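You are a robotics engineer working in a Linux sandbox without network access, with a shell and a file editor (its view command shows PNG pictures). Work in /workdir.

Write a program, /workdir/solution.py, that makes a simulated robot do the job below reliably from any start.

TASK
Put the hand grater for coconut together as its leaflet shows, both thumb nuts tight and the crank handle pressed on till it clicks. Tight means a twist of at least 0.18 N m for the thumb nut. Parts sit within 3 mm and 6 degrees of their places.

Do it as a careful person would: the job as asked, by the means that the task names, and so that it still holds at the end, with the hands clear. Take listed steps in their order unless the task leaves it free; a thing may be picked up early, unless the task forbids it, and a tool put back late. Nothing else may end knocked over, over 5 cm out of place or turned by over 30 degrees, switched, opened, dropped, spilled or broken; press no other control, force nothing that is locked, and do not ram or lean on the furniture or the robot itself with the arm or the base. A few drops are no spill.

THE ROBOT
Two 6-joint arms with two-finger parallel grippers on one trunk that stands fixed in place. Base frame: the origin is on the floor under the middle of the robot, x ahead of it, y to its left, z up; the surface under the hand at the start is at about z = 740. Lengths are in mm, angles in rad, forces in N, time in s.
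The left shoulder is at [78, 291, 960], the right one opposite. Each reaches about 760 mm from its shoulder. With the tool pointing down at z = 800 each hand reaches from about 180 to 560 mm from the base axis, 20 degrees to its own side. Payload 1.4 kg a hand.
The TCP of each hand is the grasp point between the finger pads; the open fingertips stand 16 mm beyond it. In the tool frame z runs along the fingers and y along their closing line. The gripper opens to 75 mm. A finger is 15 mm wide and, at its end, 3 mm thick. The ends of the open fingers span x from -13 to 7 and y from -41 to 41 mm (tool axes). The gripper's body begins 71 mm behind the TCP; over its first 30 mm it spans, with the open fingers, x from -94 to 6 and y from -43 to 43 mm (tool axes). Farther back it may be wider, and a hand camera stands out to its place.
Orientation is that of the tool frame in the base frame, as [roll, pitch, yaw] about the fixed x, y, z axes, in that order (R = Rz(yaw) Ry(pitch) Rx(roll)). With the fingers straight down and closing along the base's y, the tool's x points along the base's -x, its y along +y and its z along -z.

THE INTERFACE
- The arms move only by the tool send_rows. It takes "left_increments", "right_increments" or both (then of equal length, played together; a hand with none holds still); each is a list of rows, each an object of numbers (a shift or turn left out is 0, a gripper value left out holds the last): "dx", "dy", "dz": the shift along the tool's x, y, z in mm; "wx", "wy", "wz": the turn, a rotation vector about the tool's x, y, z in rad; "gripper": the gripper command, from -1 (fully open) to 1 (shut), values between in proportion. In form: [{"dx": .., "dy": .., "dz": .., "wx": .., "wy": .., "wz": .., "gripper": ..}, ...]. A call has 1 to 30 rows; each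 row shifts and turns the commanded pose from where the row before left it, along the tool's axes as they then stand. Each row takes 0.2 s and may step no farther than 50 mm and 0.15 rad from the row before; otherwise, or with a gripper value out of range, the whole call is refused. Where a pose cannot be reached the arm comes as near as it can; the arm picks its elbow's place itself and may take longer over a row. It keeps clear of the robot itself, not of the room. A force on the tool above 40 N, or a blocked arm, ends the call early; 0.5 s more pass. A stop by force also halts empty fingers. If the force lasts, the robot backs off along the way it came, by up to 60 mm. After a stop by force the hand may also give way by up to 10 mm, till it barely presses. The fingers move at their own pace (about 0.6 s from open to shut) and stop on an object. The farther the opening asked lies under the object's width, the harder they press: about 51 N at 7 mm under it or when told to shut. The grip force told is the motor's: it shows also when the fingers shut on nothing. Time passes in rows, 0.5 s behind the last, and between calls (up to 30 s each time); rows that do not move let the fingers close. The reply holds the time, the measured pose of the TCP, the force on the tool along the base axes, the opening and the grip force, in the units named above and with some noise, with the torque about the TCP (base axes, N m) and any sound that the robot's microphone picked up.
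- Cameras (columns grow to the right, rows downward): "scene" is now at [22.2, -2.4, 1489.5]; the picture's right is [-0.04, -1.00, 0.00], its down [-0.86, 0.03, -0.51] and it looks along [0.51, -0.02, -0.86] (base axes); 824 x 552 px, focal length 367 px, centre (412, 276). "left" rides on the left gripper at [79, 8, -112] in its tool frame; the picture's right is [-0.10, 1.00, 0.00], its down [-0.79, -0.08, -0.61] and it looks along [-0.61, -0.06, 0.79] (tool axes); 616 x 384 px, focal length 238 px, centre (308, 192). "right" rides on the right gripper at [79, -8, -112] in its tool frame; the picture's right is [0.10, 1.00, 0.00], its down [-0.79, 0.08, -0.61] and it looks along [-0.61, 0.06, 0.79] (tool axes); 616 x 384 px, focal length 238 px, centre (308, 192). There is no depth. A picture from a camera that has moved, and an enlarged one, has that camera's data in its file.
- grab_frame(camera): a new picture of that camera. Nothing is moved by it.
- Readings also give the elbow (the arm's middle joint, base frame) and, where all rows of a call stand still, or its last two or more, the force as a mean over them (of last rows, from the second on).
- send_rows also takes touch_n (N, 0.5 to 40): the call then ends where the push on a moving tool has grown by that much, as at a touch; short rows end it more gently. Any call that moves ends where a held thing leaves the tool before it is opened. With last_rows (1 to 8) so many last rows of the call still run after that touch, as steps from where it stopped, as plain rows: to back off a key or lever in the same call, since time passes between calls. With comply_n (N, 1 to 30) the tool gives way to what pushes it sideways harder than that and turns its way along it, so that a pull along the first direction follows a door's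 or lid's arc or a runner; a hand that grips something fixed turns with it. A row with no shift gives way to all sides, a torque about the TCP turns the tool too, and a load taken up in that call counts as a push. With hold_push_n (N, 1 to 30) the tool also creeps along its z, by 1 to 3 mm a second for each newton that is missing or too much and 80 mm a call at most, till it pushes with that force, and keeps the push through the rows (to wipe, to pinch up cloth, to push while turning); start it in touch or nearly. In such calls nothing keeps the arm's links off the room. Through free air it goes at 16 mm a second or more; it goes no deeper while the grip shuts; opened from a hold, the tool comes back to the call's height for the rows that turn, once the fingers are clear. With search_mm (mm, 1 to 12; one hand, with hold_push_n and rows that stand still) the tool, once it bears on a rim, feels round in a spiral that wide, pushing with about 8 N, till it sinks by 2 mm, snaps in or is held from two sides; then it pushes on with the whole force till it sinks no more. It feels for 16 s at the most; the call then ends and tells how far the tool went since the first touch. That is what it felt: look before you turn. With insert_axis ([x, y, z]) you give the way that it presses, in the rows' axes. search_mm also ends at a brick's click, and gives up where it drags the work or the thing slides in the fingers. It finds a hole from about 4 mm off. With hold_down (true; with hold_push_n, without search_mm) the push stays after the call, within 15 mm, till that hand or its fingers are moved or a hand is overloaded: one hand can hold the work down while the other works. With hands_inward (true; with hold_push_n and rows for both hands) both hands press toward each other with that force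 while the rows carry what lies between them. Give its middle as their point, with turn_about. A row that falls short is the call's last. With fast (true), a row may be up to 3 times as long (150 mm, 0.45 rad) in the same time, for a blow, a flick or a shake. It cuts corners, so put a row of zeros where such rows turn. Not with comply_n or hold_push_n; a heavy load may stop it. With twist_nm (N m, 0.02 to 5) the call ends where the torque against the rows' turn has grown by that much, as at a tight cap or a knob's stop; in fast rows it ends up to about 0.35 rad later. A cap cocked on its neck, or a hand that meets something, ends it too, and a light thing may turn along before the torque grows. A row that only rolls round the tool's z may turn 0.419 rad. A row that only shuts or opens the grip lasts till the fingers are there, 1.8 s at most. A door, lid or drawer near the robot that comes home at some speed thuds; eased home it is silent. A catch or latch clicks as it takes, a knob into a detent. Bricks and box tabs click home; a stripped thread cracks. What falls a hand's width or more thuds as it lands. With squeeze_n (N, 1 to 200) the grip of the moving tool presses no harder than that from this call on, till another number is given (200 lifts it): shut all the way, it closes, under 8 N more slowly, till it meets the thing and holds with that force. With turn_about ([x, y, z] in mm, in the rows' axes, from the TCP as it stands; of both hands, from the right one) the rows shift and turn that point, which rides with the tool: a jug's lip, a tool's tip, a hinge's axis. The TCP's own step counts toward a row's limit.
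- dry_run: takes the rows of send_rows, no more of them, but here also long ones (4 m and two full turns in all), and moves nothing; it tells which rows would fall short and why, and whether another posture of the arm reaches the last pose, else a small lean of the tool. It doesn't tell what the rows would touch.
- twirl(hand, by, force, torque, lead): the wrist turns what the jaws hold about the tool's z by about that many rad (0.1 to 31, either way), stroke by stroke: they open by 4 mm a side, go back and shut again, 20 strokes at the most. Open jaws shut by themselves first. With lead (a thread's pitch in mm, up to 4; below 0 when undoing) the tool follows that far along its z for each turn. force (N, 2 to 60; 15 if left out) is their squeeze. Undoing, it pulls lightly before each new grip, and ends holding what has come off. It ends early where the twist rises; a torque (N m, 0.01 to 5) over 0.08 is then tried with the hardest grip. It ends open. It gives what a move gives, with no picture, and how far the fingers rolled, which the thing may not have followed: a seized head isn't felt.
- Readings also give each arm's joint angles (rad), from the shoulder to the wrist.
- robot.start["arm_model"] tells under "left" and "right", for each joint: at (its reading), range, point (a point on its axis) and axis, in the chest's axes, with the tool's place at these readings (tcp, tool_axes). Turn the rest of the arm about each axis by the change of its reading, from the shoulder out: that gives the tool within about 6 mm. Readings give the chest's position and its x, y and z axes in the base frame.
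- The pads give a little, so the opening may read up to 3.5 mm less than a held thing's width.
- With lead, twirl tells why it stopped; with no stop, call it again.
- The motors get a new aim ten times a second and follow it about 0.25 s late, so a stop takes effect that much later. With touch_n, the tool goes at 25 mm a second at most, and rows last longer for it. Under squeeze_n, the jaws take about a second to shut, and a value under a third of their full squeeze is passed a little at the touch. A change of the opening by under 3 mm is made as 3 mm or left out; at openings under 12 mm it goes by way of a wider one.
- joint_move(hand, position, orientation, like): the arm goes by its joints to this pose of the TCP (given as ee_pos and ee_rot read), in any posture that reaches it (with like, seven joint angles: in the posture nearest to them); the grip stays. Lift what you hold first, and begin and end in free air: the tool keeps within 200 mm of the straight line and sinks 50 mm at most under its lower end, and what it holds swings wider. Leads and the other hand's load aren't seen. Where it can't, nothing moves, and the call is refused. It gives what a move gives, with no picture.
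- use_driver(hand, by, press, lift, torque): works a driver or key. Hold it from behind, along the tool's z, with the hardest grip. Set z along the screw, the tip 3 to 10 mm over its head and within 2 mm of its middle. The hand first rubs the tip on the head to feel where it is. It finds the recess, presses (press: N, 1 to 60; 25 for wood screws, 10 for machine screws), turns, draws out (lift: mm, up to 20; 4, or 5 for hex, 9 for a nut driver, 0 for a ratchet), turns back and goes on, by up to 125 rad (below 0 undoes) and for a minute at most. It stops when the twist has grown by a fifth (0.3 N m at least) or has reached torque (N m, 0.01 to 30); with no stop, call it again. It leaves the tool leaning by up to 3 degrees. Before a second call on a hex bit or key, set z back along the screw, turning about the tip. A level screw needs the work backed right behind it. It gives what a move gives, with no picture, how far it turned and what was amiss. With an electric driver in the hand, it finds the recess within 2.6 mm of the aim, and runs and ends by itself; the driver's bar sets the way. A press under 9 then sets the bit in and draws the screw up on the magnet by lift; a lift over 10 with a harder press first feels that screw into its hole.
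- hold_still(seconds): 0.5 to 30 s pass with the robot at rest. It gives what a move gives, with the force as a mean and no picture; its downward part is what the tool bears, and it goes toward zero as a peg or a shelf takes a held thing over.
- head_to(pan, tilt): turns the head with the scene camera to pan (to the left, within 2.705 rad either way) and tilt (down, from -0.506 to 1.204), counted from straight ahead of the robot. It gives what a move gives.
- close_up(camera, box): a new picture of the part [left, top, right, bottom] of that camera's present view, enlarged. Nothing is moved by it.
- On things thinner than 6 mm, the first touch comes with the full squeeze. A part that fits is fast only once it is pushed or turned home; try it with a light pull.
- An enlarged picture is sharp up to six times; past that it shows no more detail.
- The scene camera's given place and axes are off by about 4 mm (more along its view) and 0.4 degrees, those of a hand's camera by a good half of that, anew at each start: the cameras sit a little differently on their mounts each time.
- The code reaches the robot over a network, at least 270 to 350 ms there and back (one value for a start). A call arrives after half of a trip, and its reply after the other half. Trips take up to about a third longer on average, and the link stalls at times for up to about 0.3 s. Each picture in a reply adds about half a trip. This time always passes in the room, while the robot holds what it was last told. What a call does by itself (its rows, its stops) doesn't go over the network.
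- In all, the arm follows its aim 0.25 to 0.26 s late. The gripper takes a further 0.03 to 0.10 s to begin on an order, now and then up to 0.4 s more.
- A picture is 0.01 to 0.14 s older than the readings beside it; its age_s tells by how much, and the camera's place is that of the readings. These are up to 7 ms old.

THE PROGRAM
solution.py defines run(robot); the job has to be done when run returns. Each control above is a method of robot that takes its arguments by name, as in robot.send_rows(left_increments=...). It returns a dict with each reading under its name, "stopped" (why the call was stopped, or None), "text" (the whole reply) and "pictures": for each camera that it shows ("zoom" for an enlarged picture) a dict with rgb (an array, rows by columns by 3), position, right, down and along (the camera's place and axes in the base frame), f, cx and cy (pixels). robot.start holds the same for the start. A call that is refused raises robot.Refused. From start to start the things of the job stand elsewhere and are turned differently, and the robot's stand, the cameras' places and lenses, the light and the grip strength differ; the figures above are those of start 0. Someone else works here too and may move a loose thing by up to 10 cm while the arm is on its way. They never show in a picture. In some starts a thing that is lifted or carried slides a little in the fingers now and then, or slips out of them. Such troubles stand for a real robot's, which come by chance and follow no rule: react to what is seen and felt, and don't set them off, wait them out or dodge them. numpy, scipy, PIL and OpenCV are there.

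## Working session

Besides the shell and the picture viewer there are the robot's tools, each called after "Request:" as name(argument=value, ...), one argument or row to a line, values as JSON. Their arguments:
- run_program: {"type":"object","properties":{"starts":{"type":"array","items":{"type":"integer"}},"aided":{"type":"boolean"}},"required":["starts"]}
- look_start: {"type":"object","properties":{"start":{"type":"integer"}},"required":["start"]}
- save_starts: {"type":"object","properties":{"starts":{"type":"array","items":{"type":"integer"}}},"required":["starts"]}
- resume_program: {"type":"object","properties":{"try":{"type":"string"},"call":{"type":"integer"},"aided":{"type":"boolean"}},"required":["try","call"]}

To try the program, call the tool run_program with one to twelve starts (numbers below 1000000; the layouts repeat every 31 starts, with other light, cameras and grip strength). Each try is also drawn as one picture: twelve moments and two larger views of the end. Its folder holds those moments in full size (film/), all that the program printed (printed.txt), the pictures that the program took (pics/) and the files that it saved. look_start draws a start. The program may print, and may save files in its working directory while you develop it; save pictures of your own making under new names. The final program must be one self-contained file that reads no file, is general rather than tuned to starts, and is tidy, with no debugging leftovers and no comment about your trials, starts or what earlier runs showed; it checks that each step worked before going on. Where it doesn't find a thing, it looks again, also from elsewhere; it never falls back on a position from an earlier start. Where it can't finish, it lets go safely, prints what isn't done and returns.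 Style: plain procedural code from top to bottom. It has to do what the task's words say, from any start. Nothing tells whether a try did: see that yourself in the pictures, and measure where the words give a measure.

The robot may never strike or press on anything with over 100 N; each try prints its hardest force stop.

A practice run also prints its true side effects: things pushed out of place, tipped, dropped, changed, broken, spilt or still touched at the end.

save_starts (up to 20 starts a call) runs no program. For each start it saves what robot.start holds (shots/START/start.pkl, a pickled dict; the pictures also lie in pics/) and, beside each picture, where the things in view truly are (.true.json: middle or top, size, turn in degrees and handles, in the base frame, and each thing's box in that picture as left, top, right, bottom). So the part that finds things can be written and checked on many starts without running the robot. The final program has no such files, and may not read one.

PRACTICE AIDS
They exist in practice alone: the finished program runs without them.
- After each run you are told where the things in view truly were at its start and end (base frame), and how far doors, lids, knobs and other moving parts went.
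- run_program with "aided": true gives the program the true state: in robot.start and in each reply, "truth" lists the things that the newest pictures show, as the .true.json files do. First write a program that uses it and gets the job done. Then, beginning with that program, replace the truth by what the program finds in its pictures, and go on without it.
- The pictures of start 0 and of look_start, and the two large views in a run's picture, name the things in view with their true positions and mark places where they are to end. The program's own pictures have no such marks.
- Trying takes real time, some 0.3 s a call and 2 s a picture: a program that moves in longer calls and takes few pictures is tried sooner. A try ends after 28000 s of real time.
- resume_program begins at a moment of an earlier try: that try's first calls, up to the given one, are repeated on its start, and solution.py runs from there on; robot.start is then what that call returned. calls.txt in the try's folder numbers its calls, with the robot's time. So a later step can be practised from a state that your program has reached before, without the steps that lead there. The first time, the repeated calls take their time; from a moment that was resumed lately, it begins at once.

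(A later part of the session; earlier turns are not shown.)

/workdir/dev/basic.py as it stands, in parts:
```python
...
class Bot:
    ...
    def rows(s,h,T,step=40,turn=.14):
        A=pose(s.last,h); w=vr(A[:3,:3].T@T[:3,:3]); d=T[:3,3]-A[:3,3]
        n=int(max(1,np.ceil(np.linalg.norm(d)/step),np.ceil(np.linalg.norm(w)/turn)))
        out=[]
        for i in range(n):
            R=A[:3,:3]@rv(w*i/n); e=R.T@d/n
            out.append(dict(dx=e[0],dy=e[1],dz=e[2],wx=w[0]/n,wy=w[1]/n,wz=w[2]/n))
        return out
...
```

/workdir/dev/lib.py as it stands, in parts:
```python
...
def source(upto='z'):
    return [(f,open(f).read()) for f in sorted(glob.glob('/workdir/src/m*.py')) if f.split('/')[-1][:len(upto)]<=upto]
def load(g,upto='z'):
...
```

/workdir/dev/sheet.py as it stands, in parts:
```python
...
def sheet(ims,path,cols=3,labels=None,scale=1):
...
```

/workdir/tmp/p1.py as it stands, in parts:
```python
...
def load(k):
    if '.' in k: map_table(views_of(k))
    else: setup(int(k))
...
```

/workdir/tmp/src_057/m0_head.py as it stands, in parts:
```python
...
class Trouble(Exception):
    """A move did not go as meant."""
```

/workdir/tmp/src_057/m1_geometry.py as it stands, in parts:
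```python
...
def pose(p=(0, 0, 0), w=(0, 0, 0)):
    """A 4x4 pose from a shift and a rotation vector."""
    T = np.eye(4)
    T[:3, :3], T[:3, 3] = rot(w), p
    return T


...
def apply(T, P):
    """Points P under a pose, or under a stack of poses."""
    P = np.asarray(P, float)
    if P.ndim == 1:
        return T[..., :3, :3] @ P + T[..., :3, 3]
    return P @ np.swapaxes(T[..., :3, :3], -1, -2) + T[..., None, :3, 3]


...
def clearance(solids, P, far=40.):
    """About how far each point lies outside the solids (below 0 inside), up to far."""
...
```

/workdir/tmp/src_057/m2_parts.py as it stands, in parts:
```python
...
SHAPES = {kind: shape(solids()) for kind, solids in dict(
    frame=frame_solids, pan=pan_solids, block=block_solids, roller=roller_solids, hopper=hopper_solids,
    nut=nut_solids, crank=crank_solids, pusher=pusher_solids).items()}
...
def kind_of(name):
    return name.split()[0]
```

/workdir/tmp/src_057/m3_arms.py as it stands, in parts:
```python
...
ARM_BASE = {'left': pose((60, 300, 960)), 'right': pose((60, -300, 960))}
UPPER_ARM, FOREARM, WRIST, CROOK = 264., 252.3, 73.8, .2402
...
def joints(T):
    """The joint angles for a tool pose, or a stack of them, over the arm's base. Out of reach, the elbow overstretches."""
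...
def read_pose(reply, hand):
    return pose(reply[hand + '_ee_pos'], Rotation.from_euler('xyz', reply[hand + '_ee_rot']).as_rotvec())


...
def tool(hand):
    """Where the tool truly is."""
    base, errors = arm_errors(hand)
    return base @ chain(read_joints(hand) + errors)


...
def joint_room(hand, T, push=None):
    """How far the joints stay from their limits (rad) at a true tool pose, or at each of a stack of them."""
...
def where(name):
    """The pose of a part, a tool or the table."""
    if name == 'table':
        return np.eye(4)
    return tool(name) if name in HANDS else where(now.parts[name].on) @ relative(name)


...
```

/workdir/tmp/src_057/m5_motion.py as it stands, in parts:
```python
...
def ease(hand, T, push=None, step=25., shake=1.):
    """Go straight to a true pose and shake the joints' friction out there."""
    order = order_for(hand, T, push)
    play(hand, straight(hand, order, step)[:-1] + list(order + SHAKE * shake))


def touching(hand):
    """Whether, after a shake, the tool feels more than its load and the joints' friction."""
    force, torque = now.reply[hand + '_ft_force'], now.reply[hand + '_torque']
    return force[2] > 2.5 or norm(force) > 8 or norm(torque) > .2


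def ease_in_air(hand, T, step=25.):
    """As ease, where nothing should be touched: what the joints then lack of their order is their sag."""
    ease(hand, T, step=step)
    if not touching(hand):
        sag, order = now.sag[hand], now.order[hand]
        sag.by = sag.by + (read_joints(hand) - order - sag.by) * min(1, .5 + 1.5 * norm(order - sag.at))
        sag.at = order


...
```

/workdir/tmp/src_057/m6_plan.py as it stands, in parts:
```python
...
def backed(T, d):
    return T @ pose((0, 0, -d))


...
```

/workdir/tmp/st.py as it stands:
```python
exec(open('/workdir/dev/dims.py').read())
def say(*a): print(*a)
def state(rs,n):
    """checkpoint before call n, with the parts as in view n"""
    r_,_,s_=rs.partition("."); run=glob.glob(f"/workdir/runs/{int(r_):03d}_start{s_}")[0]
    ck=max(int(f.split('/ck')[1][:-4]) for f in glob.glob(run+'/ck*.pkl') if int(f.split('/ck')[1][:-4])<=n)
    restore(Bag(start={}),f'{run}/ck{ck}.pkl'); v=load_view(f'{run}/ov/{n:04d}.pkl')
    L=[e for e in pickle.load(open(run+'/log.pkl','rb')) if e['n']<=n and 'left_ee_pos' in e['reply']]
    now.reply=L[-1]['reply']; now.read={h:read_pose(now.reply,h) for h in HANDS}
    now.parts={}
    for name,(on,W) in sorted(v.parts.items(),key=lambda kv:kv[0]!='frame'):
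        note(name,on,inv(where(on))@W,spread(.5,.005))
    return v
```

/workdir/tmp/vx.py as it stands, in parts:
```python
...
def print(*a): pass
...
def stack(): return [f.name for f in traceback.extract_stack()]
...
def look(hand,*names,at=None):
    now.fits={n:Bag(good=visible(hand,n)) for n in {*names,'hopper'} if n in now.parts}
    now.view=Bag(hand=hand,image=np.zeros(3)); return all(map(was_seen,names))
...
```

View /workdir/tmp/a.png

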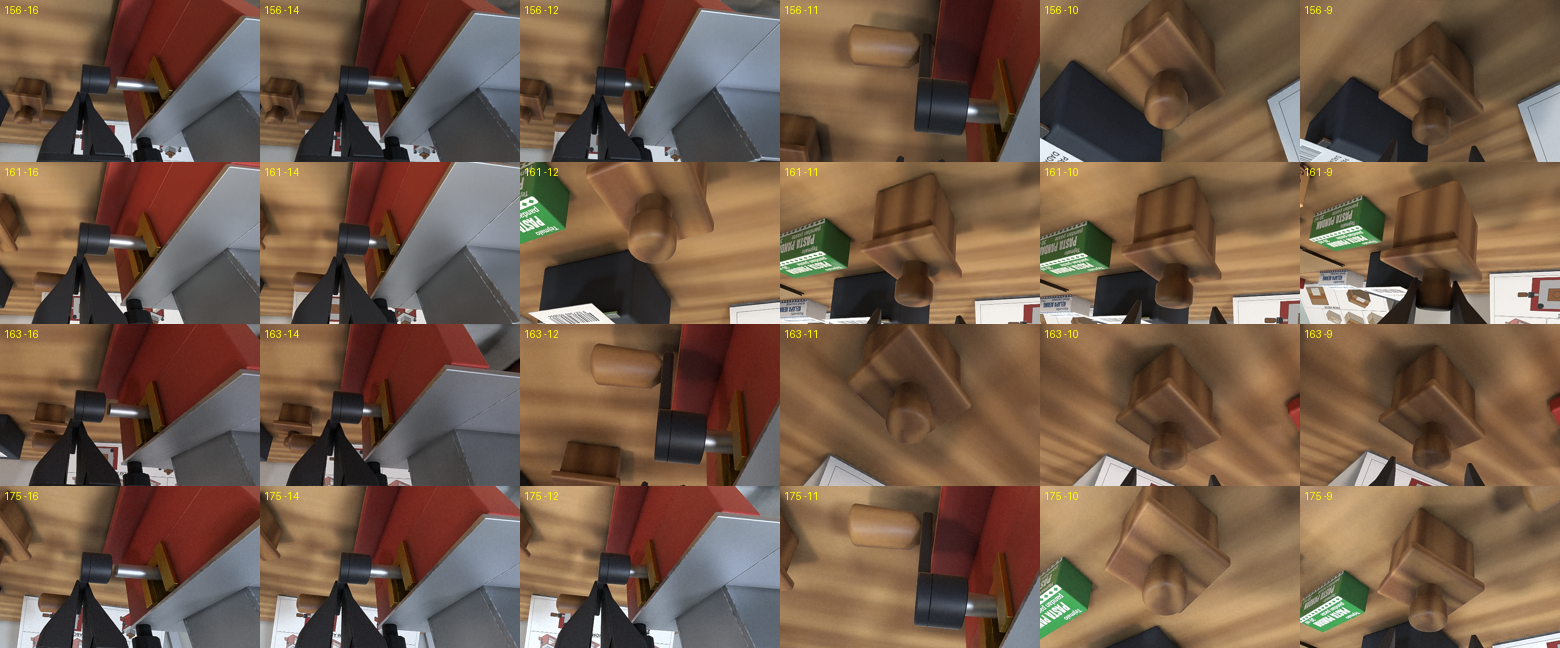

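```bash
cd /workdir; grep -c "leant" runs/04[89]_*/dbg.txt runs/05*/dbg.txt | grep -v ":0"; grep -h "leant" runs/04[89]_*/dbg.txt runs/05*/dbg.txt | sed -E 's/send_rows.*\} pos/pos/; s/M \[[^]]*\].*\] the/the/' | cut -c1-200 | head -30; grep -h -o -E "\] (the|your|a) [a-z ]{10,60}" runs/05*/dbg.txt | sort | uniq -c | sort -rn | head
```

```text
runs/057_start202/dbg.txt:17
[646|1337] pos [244.3 245.  827.4] F [-0.1 -1.1  0.6] the left forearm leant on something, up to 5 N
[648|1341] pos [255.3 240.6 790.1] F [-1.5 -0.1  4.7] the left forearm leant on something, up to 27 N
[649|1342] pos [255.9 240.4 790.6] F [-0.1 -0.5 -0.1] the left forearm leant on something, up to 28 N
[650|1344] pos [245.6 245.8 833.9] F [-0.1 -0.6 -1.6] the left forearm leant on something, up to 11 N
[657|1357] pos [255.9 240.6 791.3] F [-1.8  0.2  4.6] the left forearm leant on something, up to 25 N
[658|1358] pos [257.  240.5 791.5] F [ 0.7 -0.7 -0.4] the left forearm leant on something, up to 25 N
[659|1360] pos [245.5 244.5 833.3] F [-0.4 -0.5 -0.5] the left forearm leant on something, up to 5 N
[664|1374] pos [243.3 245.7 826.4] F [-0.5  0.4 -0.1] the left forearm leant on something, up to 4 N
[666|1378] pos [254.3 240.4 791.8] F [-2.1  0.7  5.1] the left forearm leant on something, up to 27 N
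[667|1380] pos [255.2 240.3 792. ] F [ 1.1  0.5 -0.7] the left forearm leant on something, up to 28 N
[668|1382] pos [245.9 246.3 834.8] F [ 0.5  0.1 -0.9] the left forearm leant on something, up to 10 N
[673|1397] pos [243.7 245.2 826.9] F [-0.5 -0.1  0.2] the left forearm leant on something, up to 4 N
[675|1401] pos [253.8 240.1 791.5] F [-2.7  0.   4.6] the left forearm leant on something, up to 28 N
[676|1402] pos [254.8 239.8 791.9] F [ 0.   0.3 -0.9] the left forearm leant on something, up to 28 N
[677|1404] pos [244.1 244.1 833.9] F [-0.5 -1.1 -0.1] the left forearm leant on something, up to 13 N
[683|1425] pos [234.2 243.4 770.6] F [ 0.3  1.4 -0.9] the left forearm leant on something, up to 4 N
[684|1426] pos [192.9 293.9 771.3] F [ 1.5 -0.7 -0.4] the left forearm leant on something, up to 4 N
     17 ] the left forearm leant on something
```

```bash
cd /workdir; sed -n 1,130p src/m3_arms.py; sed -n '/^def off_platform/,/^def /p;/^def hand_room/,/^def /p;/^def room_for/,/^def /p' src/m5_motion.py src/m6_plan.py
```

```text
# ---------------------------------------------------------------- the arms

ARM_BASE = {'left': pose((60, 300, 960)), 'right': pose((60, -300, 960))}
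UPPER_ARM, FOREARM, WRIST, CROOK = 264., 252.3, 73.8, .2402
TCP = np.array([44., 0., 166.6])
JOINT_LOW = np.array([-2.58, -1.536, CROOK, -1.536, -1.536, -2.059])
JOINT_HIGH = np.array([2.58, 2.059, 3.054, 1.536, 1.536, 2.059])
STIFFNESS = np.array([80., 80., 80., 10., 10., 10.]) * 1000


def chain(q):
    """The tool's pose over the arm's base."""
    return (pose(w=(0, 0, q[0])) @ pose((20, 0, 0), (0, q[1], 0)) @ pose((0, 0, UPPER_ARM), (0, q[2] - CROOK, 0))
            @ pose((0, 0, FOREARM), (0, q[3] + CROOK, 0)) @ pose((0, 0, WRIST), (q[4], 0, 0))
            @ pose(w=(0, 0, q[5])) @ pose(TCP))


def joints(T):
    """The joint angles for a tool pose, or a stack of them, over the arm's base. Out of reach, the elbow overstretches."""
    W, x, z = apply(T, -TCP), T[..., :3, 0], T[..., :3, 2]
    turn = np.arctan2(W[..., 1], W[..., 0])
    c, s = np.cos(turn), np.sin(turn)
    lean = np.arctan2(z[..., 0] * c + z[..., 1] * s, z[..., 2]) % (2 * np.pi)
    r, h = np.hypot(W[..., 0], W[..., 1]) - 20 - WRIST * np.sin(lean), W[..., 2] - WRIST * np.cos(lean)
    k = (r * r + h * h - UPPER_ARM ** 2 - FOREARM ** 2) / (2 * UPPER_ARM * FOREARM)
    bend = np.arccos(np.clip(k, -1, 1))
    shoulder = np.arctan2(r, h) - np.arctan2(FOREARM * np.sin(bend), UPPER_ARM + FOREARM * np.cos(bend))
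    ex = np.stack([np.cos(lean) * c, np.cos(lean) * s, -np.sin(lean)], -1)
    return np.stack([turn, shoulder, bend + CROOK - np.sqrt(2 * np.maximum(k - 1, 0)), lean - shoulder - bend - CROOK,
                     np.arcsin(np.clip(z[..., 0] * s - z[..., 1] * c, -1, 1)),
                     np.arctan2(np.sum(x * np.cross(z, ex), -1), np.sum(x * ex, -1))], -1)


def wind_up(T, push):
    """How far the joints give when the tool, at a pose or a stack of poses over the arm's base, pushes with a force."""
    slopes = np.stack([joints(T @ twist(d)) - joints(T) for d in np.eye(6) * 1e-6], -2) / 1e-6
    force = np.einsum('...ji,...j->...i', T[..., :3, :3], push)
    return np.einsum('...ij,...j->...i', np.linalg.pinv(slopes)[..., :3], force) / STIFFNESS


def finger_solids(opening):
    solids = [box(-97, 12, -46, 46, -90, -61)]
    for s in (1, -1):
        rings = [[(x, s * (opening / 2 + y), z) for x, y in ((6, 0), (6, thick), (back, thick), (back, 0))]
                 for z, back, thick in ((16, -8, 3), (0, -19, 5), (-15, -33, 9), (-33, -50, 17), (-53, -94, 24), (-63, -94, 24))]
        solids += [loft(pair) for pair in zip(rings, rings[1:])]
    return solids


@lru_cache(None)
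def gripper_shape(opening):
    """The fingers, the motor, and the camera on its rod."""
    return shape(finger_solids(opening) + [box(-98, -8, -34, 34, -215, -90), box(-8, 66, -17, 17, -134, -106),
                                           box(66, 109, -29, 29, -139, -96)], step=6.)


# ---------------------------------------------------------------- what is known, as one Kalman filter
#
# For each hand: steady errors of its joints, passing errors of its joints, a shift of its base and a shift
# of its camera. For each part: a shift from its noted pose, which is told on the table, the frame or a hand.

SLOT = {name: slice(a, a + n) for name, a, n in
        [(hand, 24 * i, 24) for i, hand in enumerate(HANDS)] + [(name, 48 + 6 * i, 6) for i, name in enumerate(NAMES)]}
PASSING = np.array([.25, .3, .3, .4, .45, .6]) * DEG


def read_pose(reply, hand):
    return pose(reply[hand + '_ee_pos'], Rotation.from_euler('xyz', reply[hand + '_ee_rot']).as_rotvec())


def camera_pose(picture):
    u, _, v = np.linalg.svd(np.c_[picture['right'], picture['down'], picture['along']])
    return axes(*(u @ v).T, picture['position'])


def begin(robot):
    start = robot.start
    now.robot, now.reply, now.heard = robot, start, ''
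    now.parts, now.unsure, now.lost = {}, {}, set()
    now.pan_is_flat = now.pan_is_home = False
    now.daring = now.lenience = 0.
    now.grip, now.picked_at, now.lifted_to, now.bare_sag, now.way_back, now.failed = {}, {}, {}, {}, {}, []
    now.ground = np.full(CELLS, TABLE)
    now.x = np.zeros(SLOT[NAMES[-1]].stop)
    now.P = np.zeros((len(now.x), len(now.x)))
    now.read = {hand: read_pose(start, hand) for hand in HANDS}
    now.mount = {hand: inv(now.read[hand]) @ camera_pose(start['pictures'][hand]) for hand in HANDS}
    now.lens = {name: Bag(f=p['f'], centre=np.array([p['cx'], p['cy']]), size=np.array(p['rgb'].shape[1::-1]))
                for name, p in start['pictures'].items()}
    now.seen_at = {hand: read_joints(hand) for hand in HANDS}
    now.order, now.sag = dict(now.seen_at), {hand: Bag(by=np.zeros(6), at=np.zeros(6)) for hand in HANDS}
    for hand in HANDS:
        errors = np.r_[[2.5 * DEG] * 6, PASSING, [25] * 3, [DEG] * 3, [2] * 3, [.3 * DEG] * 3]
        now.P[SLOT[hand], SLOT[hand]] = np.diag(errors ** 2)
        H = slope(lambda: tool(hand), [hand])
        absorb(H, np.diag([1 / 12 ** 2] * 3 + [0] * 3), np.zeros(6))


def read_joints(hand):
    return joints(inv(ARM_BASE[hand]) @ now.read[hand])


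def arm_errors(hand):
    k = now.x[SLOT[hand]]
    return ARM_BASE[hand] @ twist(k[12:18]), k[:6] + k[6:12]


def tool(hand):
    """Where the tool truly is."""
    base, errors = arm_errors(hand)
    return base @ chain(read_joints(hand) + errors)


def mount(hand):
    return now.mount[hand] @ twist(now.x[SLOT[hand]][18:])


def camera(hand):
    return tool(hand) @ mount(hand)


def least_bend(hand, turn):
    """An arm near its full stretch is unsteady. The shift of its base counts toward the stretch."""
    x, y = now.x[SLOT[hand]][12:14]
    return CROOK + 2 * np.arccos((505 - np.maximum(x * np.cos(turn) + y * np.sin(turn), -6)) / (UPPER_ARM + FOREARM))


def joint_room(hand, T, push=None):
    """How far the joints stay from their limits (rad) at a true tool pose, or at each of a stack of them."""
    base, errors = arm_errors(hand)
def off_platform(P):
    return (P @ PLATFORM.normals.T - PLATFORM.offsets).max(-1)


def room_over_clutter(P):
def room_for(body, T, things, far=25.):
    """How much room, up to far, a body at T has to the things and to what lies below."""
    P = apply(T, body.dots)
    room, low, high = min(far, room_over_clutter(P)), P.min(0) - far, P.max(0) + far
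    for thing, S in things:
        Q = apply(S, thing.dots)
        Q = Q[((Q > low) & (Q < high)).all(1)]
        if len(Q) and room > 0:
            room = min(room, clearance(body.solids, apply(inv(T), Q), room).min(),
                       clearance(thing.solids, apply(inv(S), P), room).min())
    return room


def hand_room(T, opening, things):
def hand_room(T, opening, things):
    return room_for(gripper_shape(round(opening / 2) * 2), T, things)


# ---------------------------------------------------------------- moving
#
# The program keeps the joint angles that each arm was last ordered to. The joints are springs, so an order
# beyond a touch gives a known push. They also stick, so a fine move ends with a small shake that dies away.

SHAKE = np.outer([0, 1.35, -1.15, .95, -.75, .55, -.35, .15, 0], [.6, 1, -1, 1, 1, 1]) * DEG


def call(name, **args):
```

```bash
cd /workdir; sed -n 128,175p src/m3_arms.py | grep -n -A14 "def joint_room"; sed -n '/^def strain/,/^def /p' src/m6_plan.py src/m3_arms.py src/m5_motion.py; grep -n "PLATFORM =" src/*.py; sed -n '/^def call/,/^def straight/p' src/m5_motion.py; cat > tmp/t8.py <<'E'
exec(open('/workdir/tmp/st.py').read())
L=pickle.load(open('/workdir/runs/057_start202/log.pkl','rb'))
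def links(h,q):
    A=ARM_BASE[h]@pose(w=(0,0,q[0]))@pose((20,0,0),(0,q[1],0))@pose((0,0,UPPER_ARM),(0,q[2]-CROOK,0)); B=A@pose((0,0,FOREARM),(0,q[3]+CROOK,0)); C=B@pose((0,0,WRIST))
    return A[:3,3],B[:3,3],C[:3,3]
for e in L:
    if 640<e['n']<690 and 'left_ee_pos' in e['reply'] and e['name']=='send_rows':
        r=e['reply']; q=joints(inv(ARM_BASE['left'])@read_pose(r,'left'))
        if e['n']<652 or e['n']>678: print(e['n'],q,*[p.round() for p in links('left',q)],r['text'].split('leant')[1][-12:] if 'leant' in r['text'] else '')
E
python tmp/t8.py
```

```text
1:def joint_room(hand, T, push=None):
2-    """How far the joints stay from their limits (rad) at a true tool pose, or at each of a stack of them."""
3-    base, errors = arm_errors(hand)
4-    true = joints(inv(base) @ T) + (0 if push is None else wind_up(inv(base) @ T, push))
5-    room = np.minimum(true - errors - JOINT_LOW, JOINT_HIGH - true + errors)
6-    room[..., 2] = np.minimum(room[..., 2], (true[..., 2] - least_bend(hand, true[..., 0])) / 2 + .04)
7-    return room.min(-1)
8-
9-
10-def where(name):
11-    """The pose of a part, a tool or the table."""
12-    if name == 'table':
13-        return np.eye(4)
14-    return tool(name) if name in HANDS else where(now.parts[name].on) @ relative(name)
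15-
def strain(hand, stacks, push=None):
    """A cost for how near the joints come to their limits in these poses; endless if too near."""
    room = np.min([joint_room(hand, T, push) for T in stacks], 0)
    return np.where(room > .04 - .025 * now.daring, 1.5 * np.exp(-np.abs(room) / .12), np.inf)


def crowding(poses, opening, things):
src/m5_motion.py:5:PLATFORM = box(-200, 165, -455, 455, 798, 863)
def call(name, **args):
    try:
        reply = getattr(now.robot, name)(**args)
    except now.robot.Refused as why:
        raise Trouble(f'{name} was refused: {why}')
    if 'left_ee_pos' in reply:
        now.reply, now.read = reply, {hand: read_pose(reply, hand) for hand in HANDS}
        now.heard += str(reply.get('heard', ''))
    return reply


def opening_of(hand):
    return now.reply[hand + '_gripper_width']


def grip_value(opening):
    return float(np.clip(1 - opening / 37.6, -1, 1))


def as_row(T):
    return dict(zip(('dx', 'dy', 'dz', 'wx', 'wy', 'wz'), map(float, untwist(T))))


def order_for(hand, T, push=None):
    """The order that brings the tool truly to T, where it pushes with that force."""
    base, errors = arm_errors(hand)
    T = inv(base) @ T
    return joints(T) - errors - now.sag[hand].by + (0 if push is None else wind_up(T, push))


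def paced(orders, step=40., turn=.13):
    """Evenly paced orders along a line of them, without its first."""
    poses = [chain(q) for q in orders]
    cost = np.cumsum([0] + [max(d / step, a / turn) + 1e-9 for d, a in map(gap, poses, poses[1:])])
    marks = np.linspace(0, cost[-1], int(cost[-1]) + 2)[1:]
    return list(np.transpose([np.interp(marks, cost, column) for column in np.transpose(orders)]))


def straight(hand, order, step):
641 [ 0.01  0.14  1.51  1.51 -0.01 -1.65] [ 116.  301. 1222.] [ 364.  304. 1264.] [ 364.  304. 1190.] 
642 [-0.21  0.34  1.88  1.35  0.05 -0.14] [ 165.  277. 1209.] [ 392.  228. 1108.] [ 361.  235. 1041.] 
644 [-0.21  0.47  2.01  1.09  0.05 -0.14] [ 197.  270. 1195.] [ 390.  229. 1037.] [360. 235. 970.] 
646 [-0.21  0.49  2.04  1.05  0.05 -0.14] [ 202.  270. 1192.] [ 387.  230. 1025.] [356. 237. 959.] .555, 1.066]
648 [-0.22  0.5   2.14  0.81  0.06 -0.14] [ 203.  269. 1192.] [ 369.  232. 1006.] [348. 237. 935.] .555, 1.066]
649 [-0.21  0.5   2.14  0.8   0.06 -0.14] [ 202.  269. 1192.] [ 369.  233. 1007.] [348. 237. 936.] .555, 1.066]
650 [-0.21  0.49  2.02  1.08  0.05 -0.14] [ 201.  270. 1193.] [ 390.  230. 1030.] [358. 237. 964.] .555, 1.066]
651 [-0.21  0.35  1.9   1.34  0.05 -0.14] [ 169.  277. 1208.] [ 392.  230. 1100.] [ 361.  237. 1033.] 
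680 [ 0.19  0.25  2.38  0.82  0.08 -0.32] [ 144.  316. 1216.] [ 313.  348. 1031.] [290. 344. 961.] 
682 [ 0.17  0.39  2.48  0.6   0.09 -0.35] [ 179.  320. 1204.] [301. 341. 985.] [278. 337. 915.] 
683 [-0.04  0.45  2.35  0.61  0.16 -0.57] [ 195.  294. 1198.] [334. 289. 987.] [314. 289. 916.] .555, 1.066]
684 [ 0.18  0.39  2.48  0.6   0.09 -0.34] [ 179.  321. 1204.] [301. 343. 984.] [278. 339. 914.] .555, 1.066]
685 [ 0.19  0.26  2.4   0.81  0.08 -0.33] [ 146.  317. 1215.] [ 309.  348. 1026.] [286. 344. 956.] 
686 [-0.41  0.16  1.5   1.52 -0.01  1.67] [ 117.  275. 1221.] [ 346.  176. 1258.] [ 344.  177. 1185.] 
```

```bash
cd /workdir; ls runs/057_start202/film; python - <<'E'
import pickle,glob,sys
sys.path.insert(0,'dev'); from sheet import sheet
import numpy as np; from PIL import Image
L=pickle.load(open('/workdir/runs/057_start202/log.pkl','rb'))
print([e['reply']['text'] for e in L if e['n']==648][0])
fs=sorted(glob.glob('/workdir/runs/057_start202/film/*.png'))[-3:-1]
sheet([np.array(Image.open(f).convert('RGB').crop((20,40,340,300))) for f in fs],'tmp/a.png',2,[f[-12:] for f in fs],2.4)
E
```

```text
00_0s.png
01_49s.png
02_100s.png
03_147s.png
04_241s.png
05_371s.png
06_570s.png
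07_744s.png
08_923s.png
09_1084s.png
10_1341s.png
11_1574s.png
time: 1341.2
left_ee_pos: [255.3, 240.6, 790.1]
left_ee_rot: [-3.128, -0.309, 3.074]
left_ft_force: [-1.5, -0.1, 4.7]
left_torque: [-0.02, -0.05, 0.0]
left_gripper_width: 74.8
left_grasp_force: 0.0
left_joint angles: [0.216, 0.499, 0.0, 2.142, 0.805, 1.511, 0.141]
left_elbow: [203.1, 268.9, 1191.9]
right_ee_pos: [215.8, -472.1, 1013.4]
right_ee_rot: [3.124, 0.093, 2.269]
right_ft_force: [0.8, 0.6, 0.5]
right_torque: [-0.02, 0.0, -0.01]
right_gripper_width: 0.0
right_grasp_force: 37.0
right_joint angles: [-0.852, -0.063, 0.0, 1.742, 1.37, 1.555, 0.023]
right_elbow: [61.8, -303.0, 1223.0]
left joints allow a turn about the tool's z of: [2.094, -1.92]
the left forearm leant on something, up to 27 N
chest position: [-0.5, -0.0, 960.3]
chest axes: [[1.0, 0.0, 0.0005], [0.0, 1.0, 0.0001], [-0.0005, -0.0001, 1.0]]
head pan, tilt: [0.555, 1.066]
```

View /workdir/tmp/a.png

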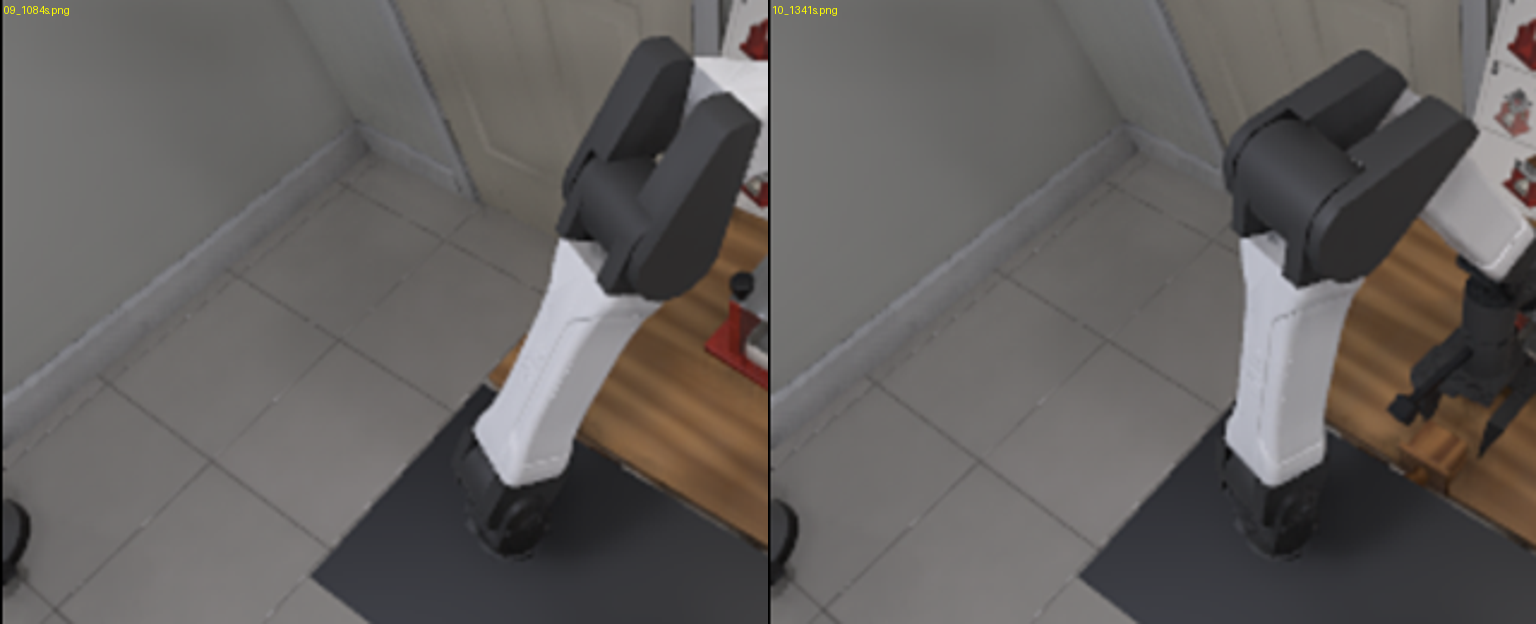

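```bash
cd /workdir; sed -n '/^def clearance/,/^def /p' src/m1_geometry.py; sed -n 8,22p src/m2_parts.py; cat > tmp/t9.py <<'E'
exec(open('/workdir/tmp/st.py').read())
import os
def motor(hand,T,Ls):
    q=joints(inv(ARM_BASE[hand])@T); lean,turn=q[1:4].sum(),q[0]
    out=-np.array([np.cos(lean)*np.cos(turn),np.cos(lean)*np.sin(turn),-np.sin(lean)])
    return apply(T,-TCP)+np.outer(Ls,out)
Ls=np.array([0,40,60,80,100]); rows=[]
for run in sorted(glob.glob('/workdir/runs/05[127]_*')):
    L={e['n']:e for e in pickle.load(open(run+'/log.pkl','rb'))}
    for f in sorted(glob.glob(run+'/ov/*.pkl'))[::1]:
        n=int(f[-8:-4]); v=pickle.load(open(f,'rb'))
        if 'frame' not in v['parts']: continue
        T=v['C']@inv(v['mount']); P=motor(v['hand'],T,Ls)
        if P[:,2].min()>1000: continue
        d=np.min([clearance(SHAPES[kind_of(k)].solids,apply(inv(W),P),200) for k,(on,W) in v['parts'].items() if k=='frame' or on=='frame'],0)
        top=np.max([apply(W,SHAPES[kind_of(k)].corners)[:,2].max() for k,(on,W) in v['parts'].items() if k=='frame' or on=='frame'])
        B=apply(inv(v['parts']['frame'][1]),P)
        rows.append((run[-13:],n,d,'leant' in L.get(n-1,{}).get('reply',{}).get('text',''),[k for k,(on,W) in v['parts'].items() if on in HANDS],top,B[3]))
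pickle.dump(rows,open('/workdir/tmp/wr.pkl','wb'))
rows.sort(key=lambda r:r[2][:4].min()); seen={}
for r in rows[:400]:
    seen[r[0]]=seen.get(r[0],0)+1
    if seen[r[0]]<(12 if '202' in r[0] else 2): print(r[0],r[1],r[2].round(),r[3],r[4],round(r[5]),r[6].round())
E
time python tmp/t9.py | head -30
```

```text
def clearance(solids, P, far=40.):
    """About how far each point lies outside the solids (below 0 inside), up to far."""
    d = np.full(len(P), far)
    for s in solids:
        near = np.flatnonzero(np.sum((P - s.middle) ** 2, 1) < (s.radius + far) ** 2)
        if len(near):
            d[near] = np.minimum(d[near], (P[near] @ s.normals.T - s.offsets).max(1))
    return d


def hidden(solids, P, eye, margin):
        for t in (1, -1):
            pillar = [(t * 14.5, 82), (t * 68, 82), (t * 68, 128), (t * 17.5, 128), (t * 14.5, 125)]
            solids.append(prism(pillar, s * 52, s * 68, axis=0, paint='red', bevel=.7))
        solids.append(lathe([(128, 3), (143, 3), (144, 2)], at=(s * 60, s * 55), sides=12))
        solids.append(box(-30, 30, s * 67.5, s * 73, 18, 22.3, paint='red', bevel=.8))
    return solids


def rounded(x, y, r):
    t = np.linspace(0, np.pi / 2, 5)
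    return np.concatenate([np.c_[np.cos(t + k * np.pi / 2), np.sin(t + k * np.pi / 2)] * r + (a * (x - r), b * (y - r))
                           for k, (a, b) in enumerate([(1, 1), (-1, 1), (-1, -1), (1, -1)])])


def pan_solids():
/057_start202 647 [57 42 28 10  1] True [] 919 [ 32.  37. 186.]
/057_start202 656 [56 41 28 10  0] False [] 919 [ 35.  38. 185.]
/057_start202 665 [56 41 29 10  0] True [] 919 [ 33.  38. 185.]
/057_start202 674 [56 42 28 10  0] True [] 919 [ 33.  37. 185.]
/057_start202 654 [67 44 26 19 11] False [] 919 [ 33.  35. 197.]
/057_start202 663 [68 43 26 19 12] False [] 919 [ 34.  33. 197.]
/057_start202 672 [69 42 27 20 13] False [] 919 [ 34.  33. 198.]
/057_start202 645 [69 42 28 21 13] False [] 919 [ 31.  33. 199.]
/051_start102 454 [80 57 47 29 29] False ['crank'] 918 [ 49.  97. 188.]
/052_start133 553 [76 57 54 34 29] False ['crank'] 918 [ 26.  89. 188.]
/057_start195 471 [77 55 55 36 27] False ['crank'] 918 [ 26.  91. 186.]
/057_start188 106 [53 46 42 43 53] False [] 884 [ 71.  49. 188.]
/052_start141 145 [106  71  54  43  40] False ['block 1'] 884 [111. 105. 172.]
/052_start126 107 [56 47 46 48 58] False [] 884 [ 75.  54. 193.]
s/051_start21 635 [86 69 59 49 49] False [] 918 [-81.  32. 226.]
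/052_start120 183 [66 51 50 50 63] False [] 884 [ 80.  68. 195.]
/057_start202 713 [96 90 71 52 47] False ['pusher'] 919 [-54.  80. 225.]
/057_start202 715 [87 68 68 53 35] False ['pusher'] 919 [-51.  81. 198.]
/057_start202 717 [87 66 65 53 34] False ['pusher'] 919 [-50.  80. 195.]
/052_start139 132 [81 59 57 54 46] False ['block 1'] 884 [100.  78. 183.]
s/051_start27 165 [72 56 56 56 68] False [] 884 [-81. -47. 200.]
s/051_start25 468 [70 64 65 58 46] False ['crank'] 920 [-91.  58. 197.]
/052_start125 518 [95 76 67 60 49] False ['crank'] 919 [-130.  -18.  187.]
s/051_start22 153 [130  93  75  63  63] False ['roller'] 884 [ 99. 125. 192.]
/052_start130 199 [93 71 71 64 55] False ['block 2'] 884 [ 76.  90. 199.]
/052_start117 150 [ 66  83  87  97 109] False [] 884 [ 28.  29. 242.]
/052_start131 213 [113  76  66  66  66] False ['pan'] 884 [107. -21. 195.]
s/051_start26 481 [107  90  82  67  69] False [] 919 [-136.  -28.  226.]
/052_start132 113 [ 67  90 101 112 124] False [] 884 [-37.  30. 241.]
s/051_start30 487 [ 68  71  89 108 127] False ['nut 2'] 918 [-102. -177.  201.]
real	0m16.575s
user	0m4.076s
sys	0m2.395s
```

```bash
cd /workdir; python - <<'E'
import sys,glob; sys.path.insert(0,'dev'); from ed import *
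f=[p for p in glob.glob('src/m*.py') if 'def strain(' in open(p).read()][0][4:].split('_')[0]; print(f)
rep(f,'''def strain(hand, stacks, push=None):
    """A cost for how near the joints come to their limits in these poses; endless if too near."""
    room = np.min([joint_room(hand, T, push) for T in stacks], 0)
''','''def wrist_room(hand, T):
    """How far the motor that stands out from the wrist stays from the frame, and from the hopper and nuts on it."""
    q = joints(inv(ARM_BASE[hand]) @ T)
    turn, lean = q[..., 0], q[..., 1:4].sum(-1)
    outward = np.stack([-np.cos(lean) * np.cos(turn), -np.cos(lean) * np.sin(turn), np.sin(lean)], -1)
    P = np.abs(apply(inv(where('frame')), apply(T, -TCP) + np.multiply.outer((40, 80), outward)))
    covered = 'hopper' in now.parts and now.parts['hopper'].on == 'frame'
    corners = [(74, 69, 158), (33, 28, 178)] if covered else [(68, 68, 144)]
    return np.min([norm(np.maximum(P - corner, 0), axis=-1) for corner in corners], (0, 1)) - 20


def strain(hand, stacks, push=None):
    """A cost for how near the joints come to their limits, or the wrist to the frame; endless if too near."""
    room = np.min([np.minimum(joint_room(hand, T, push), wrist_room(hand, T) / 40) for T in stacks], 0)
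''')
rep('m5','''    ease(hand, T, step=step)
    if not touching(hand):''','''    ease(hand, T, step=step)
    if 'leant' in now.reply['text']:
        now.failed += [(hand, backed(T, -25))] * 7
        raise Trouble(f'the {hand} arm touches something')
    if not touching(hand):''')
E
grep -n "def apply" -A3 src/m1_geometry.py; grep -n "strain(" src/*.py | cut -c1-150; grep -n "now.failed" src/*.py | cut -c1-120; cat > tmp/t10.py <<'E'
exec(open('/workdir/tmp/st.py').read())
for rs,n in (('57.202',645),('57.202',647),('51.102',454),('57.195',471),('57.188',106)):
    v=state(rs,n); T=v.C@inv(v.mount) if hasattr(v,'C') else tool(v.hand)
    print(rs,n,wrist_room(v.hand,T),wrist_room(v.hand,np.array([[T,T]]*3)).shape,strain(v.hand,[T]))
E
python tmp/t10.py
```

```text
m6
30:def apply(T, P):
31-    """Points P under a pose, or under a stack of poses."""
32-    P = np.asarray(P, float)
33-    if P.ndim == 1:
src/m6_plan.py:83:def strain(hand, stacks, push=None):
src/m6_plan.py:135:    return np.where(room < 2, np.inf, strain(hand, pick_poses(take)) + 1 + take[..., 2, 2] + 2 * np.exp(-np.abs(room) / 12))
src/m6_plan.py:142:    costs = np.array([strain(hand, [put, shifted(put, above), backed(put, 30)]) for hand in hands])
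src/m6_plan.py:144:        costs += [strain(hand, [put], -unit(above) * goals[0].push) for hand in hands]
src/m8_steps.py:20:                cost = tip.cost + strain(hand, [S @ T for S in ends for T in (tip.T, backed(tip.T, 50))])
src/m8_steps.py:73:        return (strain(hand, [T]) + crowding([T], 0, obstacles()) + bad_luck(hand, T)
src/m8_steps.py:243:            good = strain(hand, [T, shifted(T, UP * 8), backed(T, 25)]) < .95
src/m8a_tow.py:32:                 + strain(hand, [take, shifted(take, shift)], pull) + np.where(bent < .4, (bent / .2) ** 2, np.inf)
src/m3_arms.py:82:    now.grip, now.picked_at, now.lifted_to, now.bare_sag, now.way_back, now.failed = {}, {}, {}, {}, {
src/m5_motion.py:144:        now.failed += [(hand, backed(T, -25))] * 7
src/m6_plan.py:115:    count = sum(hand == tried and gap(T, S) @ np.array([1, 100]) < 50 for tried, S in now.failed)
src/m7_handle.py:36:    now.failed.append((hand, ahead(0)))
src/m7_handle.py:69:    now.failed.pop()
src/m7_handle.py:128:    now.failed.append((hand, where(name) @ plan.T))
src/m8_steps.py:79:        now.failed.append(place)
src/m8_steps.py:83:        now.failed.pop()
src/m8_steps.py:131:    now.failed.append((plan.hand, tip()))
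src/m8_steps.py:136:    now.failed.pop()
src/m8_steps.py:281:    now.failed.append((hand, at(plan.first)))
src/m8_steps.py:303:            now.failed.pop()
src/m8a_tow.py:107:    now.failed.pop()
src/m8a_tow.py:129:            now.failed.append((hand, shifted(start, come + moved)))
src/m9_run.py:86:            now.failed.append((hand, now.picked_at[hand]))
57.202 645 1.183583141135749 (3, 2) inf
57.202 647 -7.515988302092943 (3, 2) inf
51.102 454 21.29833506200908 (3, 2) 0.017744351664079578
57.195 471 15.654149072491727 (3, 2) 0.057508877680040135
57.188 106 20.479777945362457 (3, 2) 0.8916264189317797
```

```bash
cd /workdir; (timeout 170 python tmp/vx.py 2,7,12,16,27 5 6 0 0 2>&1 | cut -c1-150) & (timeout 170 python tmp/vx.py 9,10,17,24,29 5 6 0 0 2>&1 | cut -c1-150); wait
```

```text
FAIL 9 5 GIVEUP ()
    ~~~~~~~~~^^
  File "/workdir/src/m8_steps.py", line 138, in nudge_pan
    slide_pan(plan.hand, tip())
    ~~~~~~~~~^^^^^^^^^^^^^^^^^^
  File "/workdir/src/m8_steps.py", line 97, in slide_pan
    find_pan(hand)
    ~~~~~~~~^^^^^^
  File "/workdir/src/m8_steps.py", line 59, in find_pan
    merit = fitted('pan') and now.fits['pan'].quality * now.fits['pan'].painted
                              ^^^^^^^^^^^^^^^^^^^^^^^
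AttributeError: 'types.SimpleNamespace' object has no attribute 'quality'
 4s
FAIL 10 5 GIVEUP ()
    ~~~~~~~~~^^
  File "/workdir/src/m8_steps.py", line 138, in nudge_pan
    slide_pan(plan.hand, tip())
    ~~~~~~~~~^^^^^^^^^^^^^^^^^^
  File "/workdir/src/m8_steps.py", line 97, in slide_pan
    find_pan(hand)
    ~~~~~~~~^^^^^^
  File "/workdir/src/m8_steps.py", line 59, in find_pan
    merit = fitted('pan') and now.fits['pan'].quality * now.fits['pan'].painted
                              ^^^^^^^^^^^^^^^^^^^^^^^
AttributeError: 'types.SimpleNamespace' object has no attribute 'quality'
 [hand:fetch/pick:pan -2] 4s
FAIL 17 5 GIVEUP ()
    ~~~~~~~~~^^
  File "/workdir/src/m8_steps.py", line 138, in nudge_pan
    slide_pan(plan.hand, tip())
    ~~~~~~~~~^^^^^^^^^^^^^^^^^^
  File "/workdir/src/m8_steps.py", line 97, in slide_pan
    find_pan(hand)
    ~~~~~~~~^^^^^^
  File "/workdir/src/m8_steps.py", line 59, in find_pan
    merit = fitted('pan') and now.fits['pan'].quality * now.fits['pan'].painted
                              ^^^^^^^^^^^^^^^^^^^^^^^
AttributeError: 'types.SimpleNamespace' object has no attribute 'quality'
 4s
Traceback (most recent call last):
  File "/workdir/tmp/vx.py", line 137, in <module>
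    t0=time.time(); SIM.job=f'{k}_{seed}'; LOG.clear(); begin_sim(k,seed); b0=begin; begin=lambda r:None; run(None); begin=b0
                                                        ~~~~~~~~~^^^^^^^^
  File "/workdir/tmp/vx.py", line 117, in begin_sim
    else: setup(int(k))
          ~~~~~^^^^^^^^
  File "<string>", line 12, in setup
  File "<string>", line 10, in __init__
FileNotFoundError: [Errno 2] No such file or directory: '/workdir/shots/24/start.pkl'
FAIL 2 5 GIVEUP ()
    ~~~~~~~~~^^
  File "/workdir/src/m8_steps.py", line 138, in nudge_pan
    slide_pan(plan.hand, tip())
    ~~~~~~~~~^^^^^^^^^^^^^^^^^^
  File "/workdir/src/m8_steps.py", line 97, in slide_pan
    find_pan(hand)
    ~~~~~~~~^^^^^^
  File "/workdir/src/m8_steps.py", line 59, in find_pan
    merit = fitted('pan') and now.fits['pan'].quality * now.fits['pan'].painted
                              ^^^^^^^^^^^^^^^^^^^^^^^
AttributeError: 'types.SimpleNamespace' object has no attribute 'quality'
 [hand:finish/draw_back:pan -5] 4s
FAIL 7 5 (pa) (pa) (bl) (ro) (ho) (nu) tow GIVEUP ()
    ~~~~~~~~~^^
  File "/workdir/src/m8_steps.py", line 138, in nudge_pan
    slide_pan(plan.hand, tip())
    ~~~~~~~~~^^^^^^^^^^^^^^^^^^
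  File "/workdir/src/m8_steps.py", line 97, in slide_pan
    find_pan(hand)
    ~~~~~~~~^^^^^^
  File "/workdir/src/m8_steps.py", line 59, in find_pan
    merit = fitted('pan') and now.fits['pan'].quality * now.fits['pan'].painted
                              ^^^^^^^^^^^^^^^^^^^^^^^
AttributeError: 'types.SimpleNamespace' object has no attribute 'quality'
 62s
FAIL 12 5 GIVEUP ()
    ~~~~~~~~~^^
  File "/workdir/src/m8_steps.py", line 138, in nudge_pan
    slide_pan(plan.hand, tip())
    ~~~~~~~~~^^^^^^^^^^^^^^^^^^
  File "/workdir/src/m8_steps.py", line 97, in slide_pan
    find_pan(hand)
    ~~~~~~~~^^^^^^
  File "/workdir/src/m8_steps.py", line 59, in find_pan
    merit = fitted('pan') and now.fits['pan'].quality * now.fits['pan'].painted
                              ^^^^^^^^^^^^^^^^^^^^^^^
AttributeError: 'types.SimpleNamespace' object has no attribute 'quality'
 2s
FAIL 16 5 GIVEUP ()
    ~~~~~~~~~^^
  File "/workdir/src/m8_steps.py", line 138, in nudge_pan
    slide_pan(plan.hand, tip())
    ~~~~~~~~~^^^^^^^^^^^^^^^^^^
  File "/workdir/src/m8_steps.py", line 97, in slide_pan
    find_pan(hand)
    ~~~~~~~~^^^^^^
  File "/workdir/src/m8_steps.py", line 59, in find_pan
    merit = fitted('pan') and now.fits['pan'].quality * now.fits['pan'].painted
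                              ^^^^^^^^^^^^^^^^^^^^^^^
AttributeError: 'types.SimpleNamespace' object has no attribute 'quality'
 3s
Traceback (most recent call last):
  File "/workdir/tmp/vx.py", line 137, in <module>
    t0=time.time(); SIM.job=f'{k}_{seed}'; LOG.clear(); begin_sim(k,seed); b0=begin; begin=lambda r:None; run(None); begin=b0
                                                        ~~~~~~~~~^^^^^^^^
  File "/workdir/tmp/vx.py", line 117, in begin_sim
    else: setup(int(k))
          ~~~~~^^^^^^^^
  File "<string>", line 12, in setup
  File "<string>", line 10, in __init__
FileNotFoundError: [Errno 2] No such file or directory: '/workdir/shots/27/start.pkl'
```

```bash
cd /workdir; grep -n "good=" tmp/vx.py | cut -c1-200; sed -i 's/Bag(good=/Bag(quality=.8,painted=1,good=/g' tmp/vx.py; grep -q "def best_guess" tmp/vx.py || sed -i '0,/^def begin_sim/s//def best_guess(*a): return False\ndef begin_sim/' tmp/vx.py; (timeout 170 python tmp/vx.py 2,12,16,51.27,7 5 6 0 0 2>&1 | cut -c1-150 | tail -8) & (timeout 170 python tmp/vx.py 9,10,17,51.24,51.29,51.22 5 6 0 0 2>&1 | cut -c1-150 | tail -8); wait
```

```text
88:    now.fits={n:Bag(good=visible(hand,n)) for n in {*names,'hopper'} if n in now.parts}
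ok 9 5 pa fr bl bl fr (nu) ro ho nu nu (cr) cr pu 22s
ok 10 5 pa fr (bl) bl bl fr ro ho nu way <no hand can turn the nut 2> nu (pu) cr pu [hand:fetch/pick:pan -2] [hand:fit_nut/let_go:nut -7] 21s
ok 17 5 pa fr bl (bl) bl fr ro ho nu nu (pu) (cr) cr pu 24s
ok 51.24 5 pa fr bl bl (ro) (pu) tow fr ro ho nu nu (pu) cr pu 25s
ok 51.29 5 pa (ro) tow fr bl bl fr ro ho nu nu cr pu 22s
ok 51.22 5 pa (ro) tow fr bl bl fr ro ho nu nu (pu) cr pu 21s
ok 2 5 pa (bl) (ro) (nu) tow fr bl bl fr ro ho nu (nu) nu cr pu 38s
ok 12 5 pa fr bl bl (ro) tow fr ro ho nu nu cr pu 21s
ok 16 5 pa (ro) tow fr bl bl fr ro ho nu nu cr pu 21s
ok 51.27 5 way (ro) (pa) pa (ro) tow fr bl bl fr (ro) ro ho nu (nu) nu cr pu 36s
```

```bash
cd /workdir; sed 's/^def begin_sim/def wrist_room(hand,T): return 999.\ndef begin_sim/' tmp/vx.py > tmp/vx0.py; (timeout 200 python tmp/vx0.py 10 3 8 0 0 2>&1 | cut -c1-170 | sed 's/^/old /') & (timeout 200 python tmp/vx.py 10 3 8 0 0 2>&1 | cut -c1-170); wait
```

```text
old ok 10 3 pa fr (bl) bl bl fr ro ho nu way <no hand can turn the nut 2> nu (pu) cr pu [hand:fit_nut/let_go:nut -7] [hand:persist/fit_nut/tighten:nut -14] 21s
old ok 10 4 pa fr (bl) bl bl fr ro ho nu way <no hand can turn the nut 2> nu (pu) cr pu [hand:fit_nut/let_go:nut -7] [hand:persist/fit_nut/tighten:nut -14] 21s
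old ok 10 5 pa fr (bl) bl bl fr ro ho nu way <no hand can turn the nut 2> nu (pu) cr pu [hand:fetch/pick:pan -2] [hand:fit_nut/let_go:nut -7] 20s
old ok 10 6 pa fr (bl) bl bl fr ro ho nu way <no hand can turn the nut 2> nu (pu) cr pu [hand:fit_nut/let_go:nut -8] [hand:persist/fit_nut/tighten:nut -8] 20s
old ok 10 7 pa fr (bl) bl bl fr ro ho nu way <no hand can turn the nut 2> nu (pu) cr pu [hand:fetch/pick:pan -2] [hand:fit_nut/let_go:nut -7] 20s
ok 10 3 pa fr (bl) bl bl fr ro ho nu way <no hand can turn the nut 2> nu (pu) cr pu [hand:fit_nut/let_go:nut -7] [hand:persist/fit_nut/tighten:nut -14] 23s
ok 10 4 pa fr (bl) bl bl fr ro ho nu way <no hand can turn the nut 2> nu (pu) cr pu [hand:fit_nut/let_go:nut -7] [hand:persist/fit_nut/tighten:nut -14] 25s
ok 10 5 pa fr (bl) bl bl fr ro ho nu way <no hand can turn the nut 2> nu (pu) cr pu [hand:fetch/pick:pan -2] [hand:fit_nut/let_go:nut -7] 23s
ok 10 6 pa fr (bl) bl bl fr ro ho nu way <no hand can turn the nut 2> nu (pu) cr pu [hand:fit_nut/let_go:nut -8] [hand:persist/fit_nut/tighten:nut -8] 24s
ok 10 7 pa fr (bl) bl bl fr ro ho nu way <no hand can turn the nut 2> nu (pu) cr pu [hand:fetch/pick:pan -2] [hand:fit_nut/let_go:nut -7] 23s
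```

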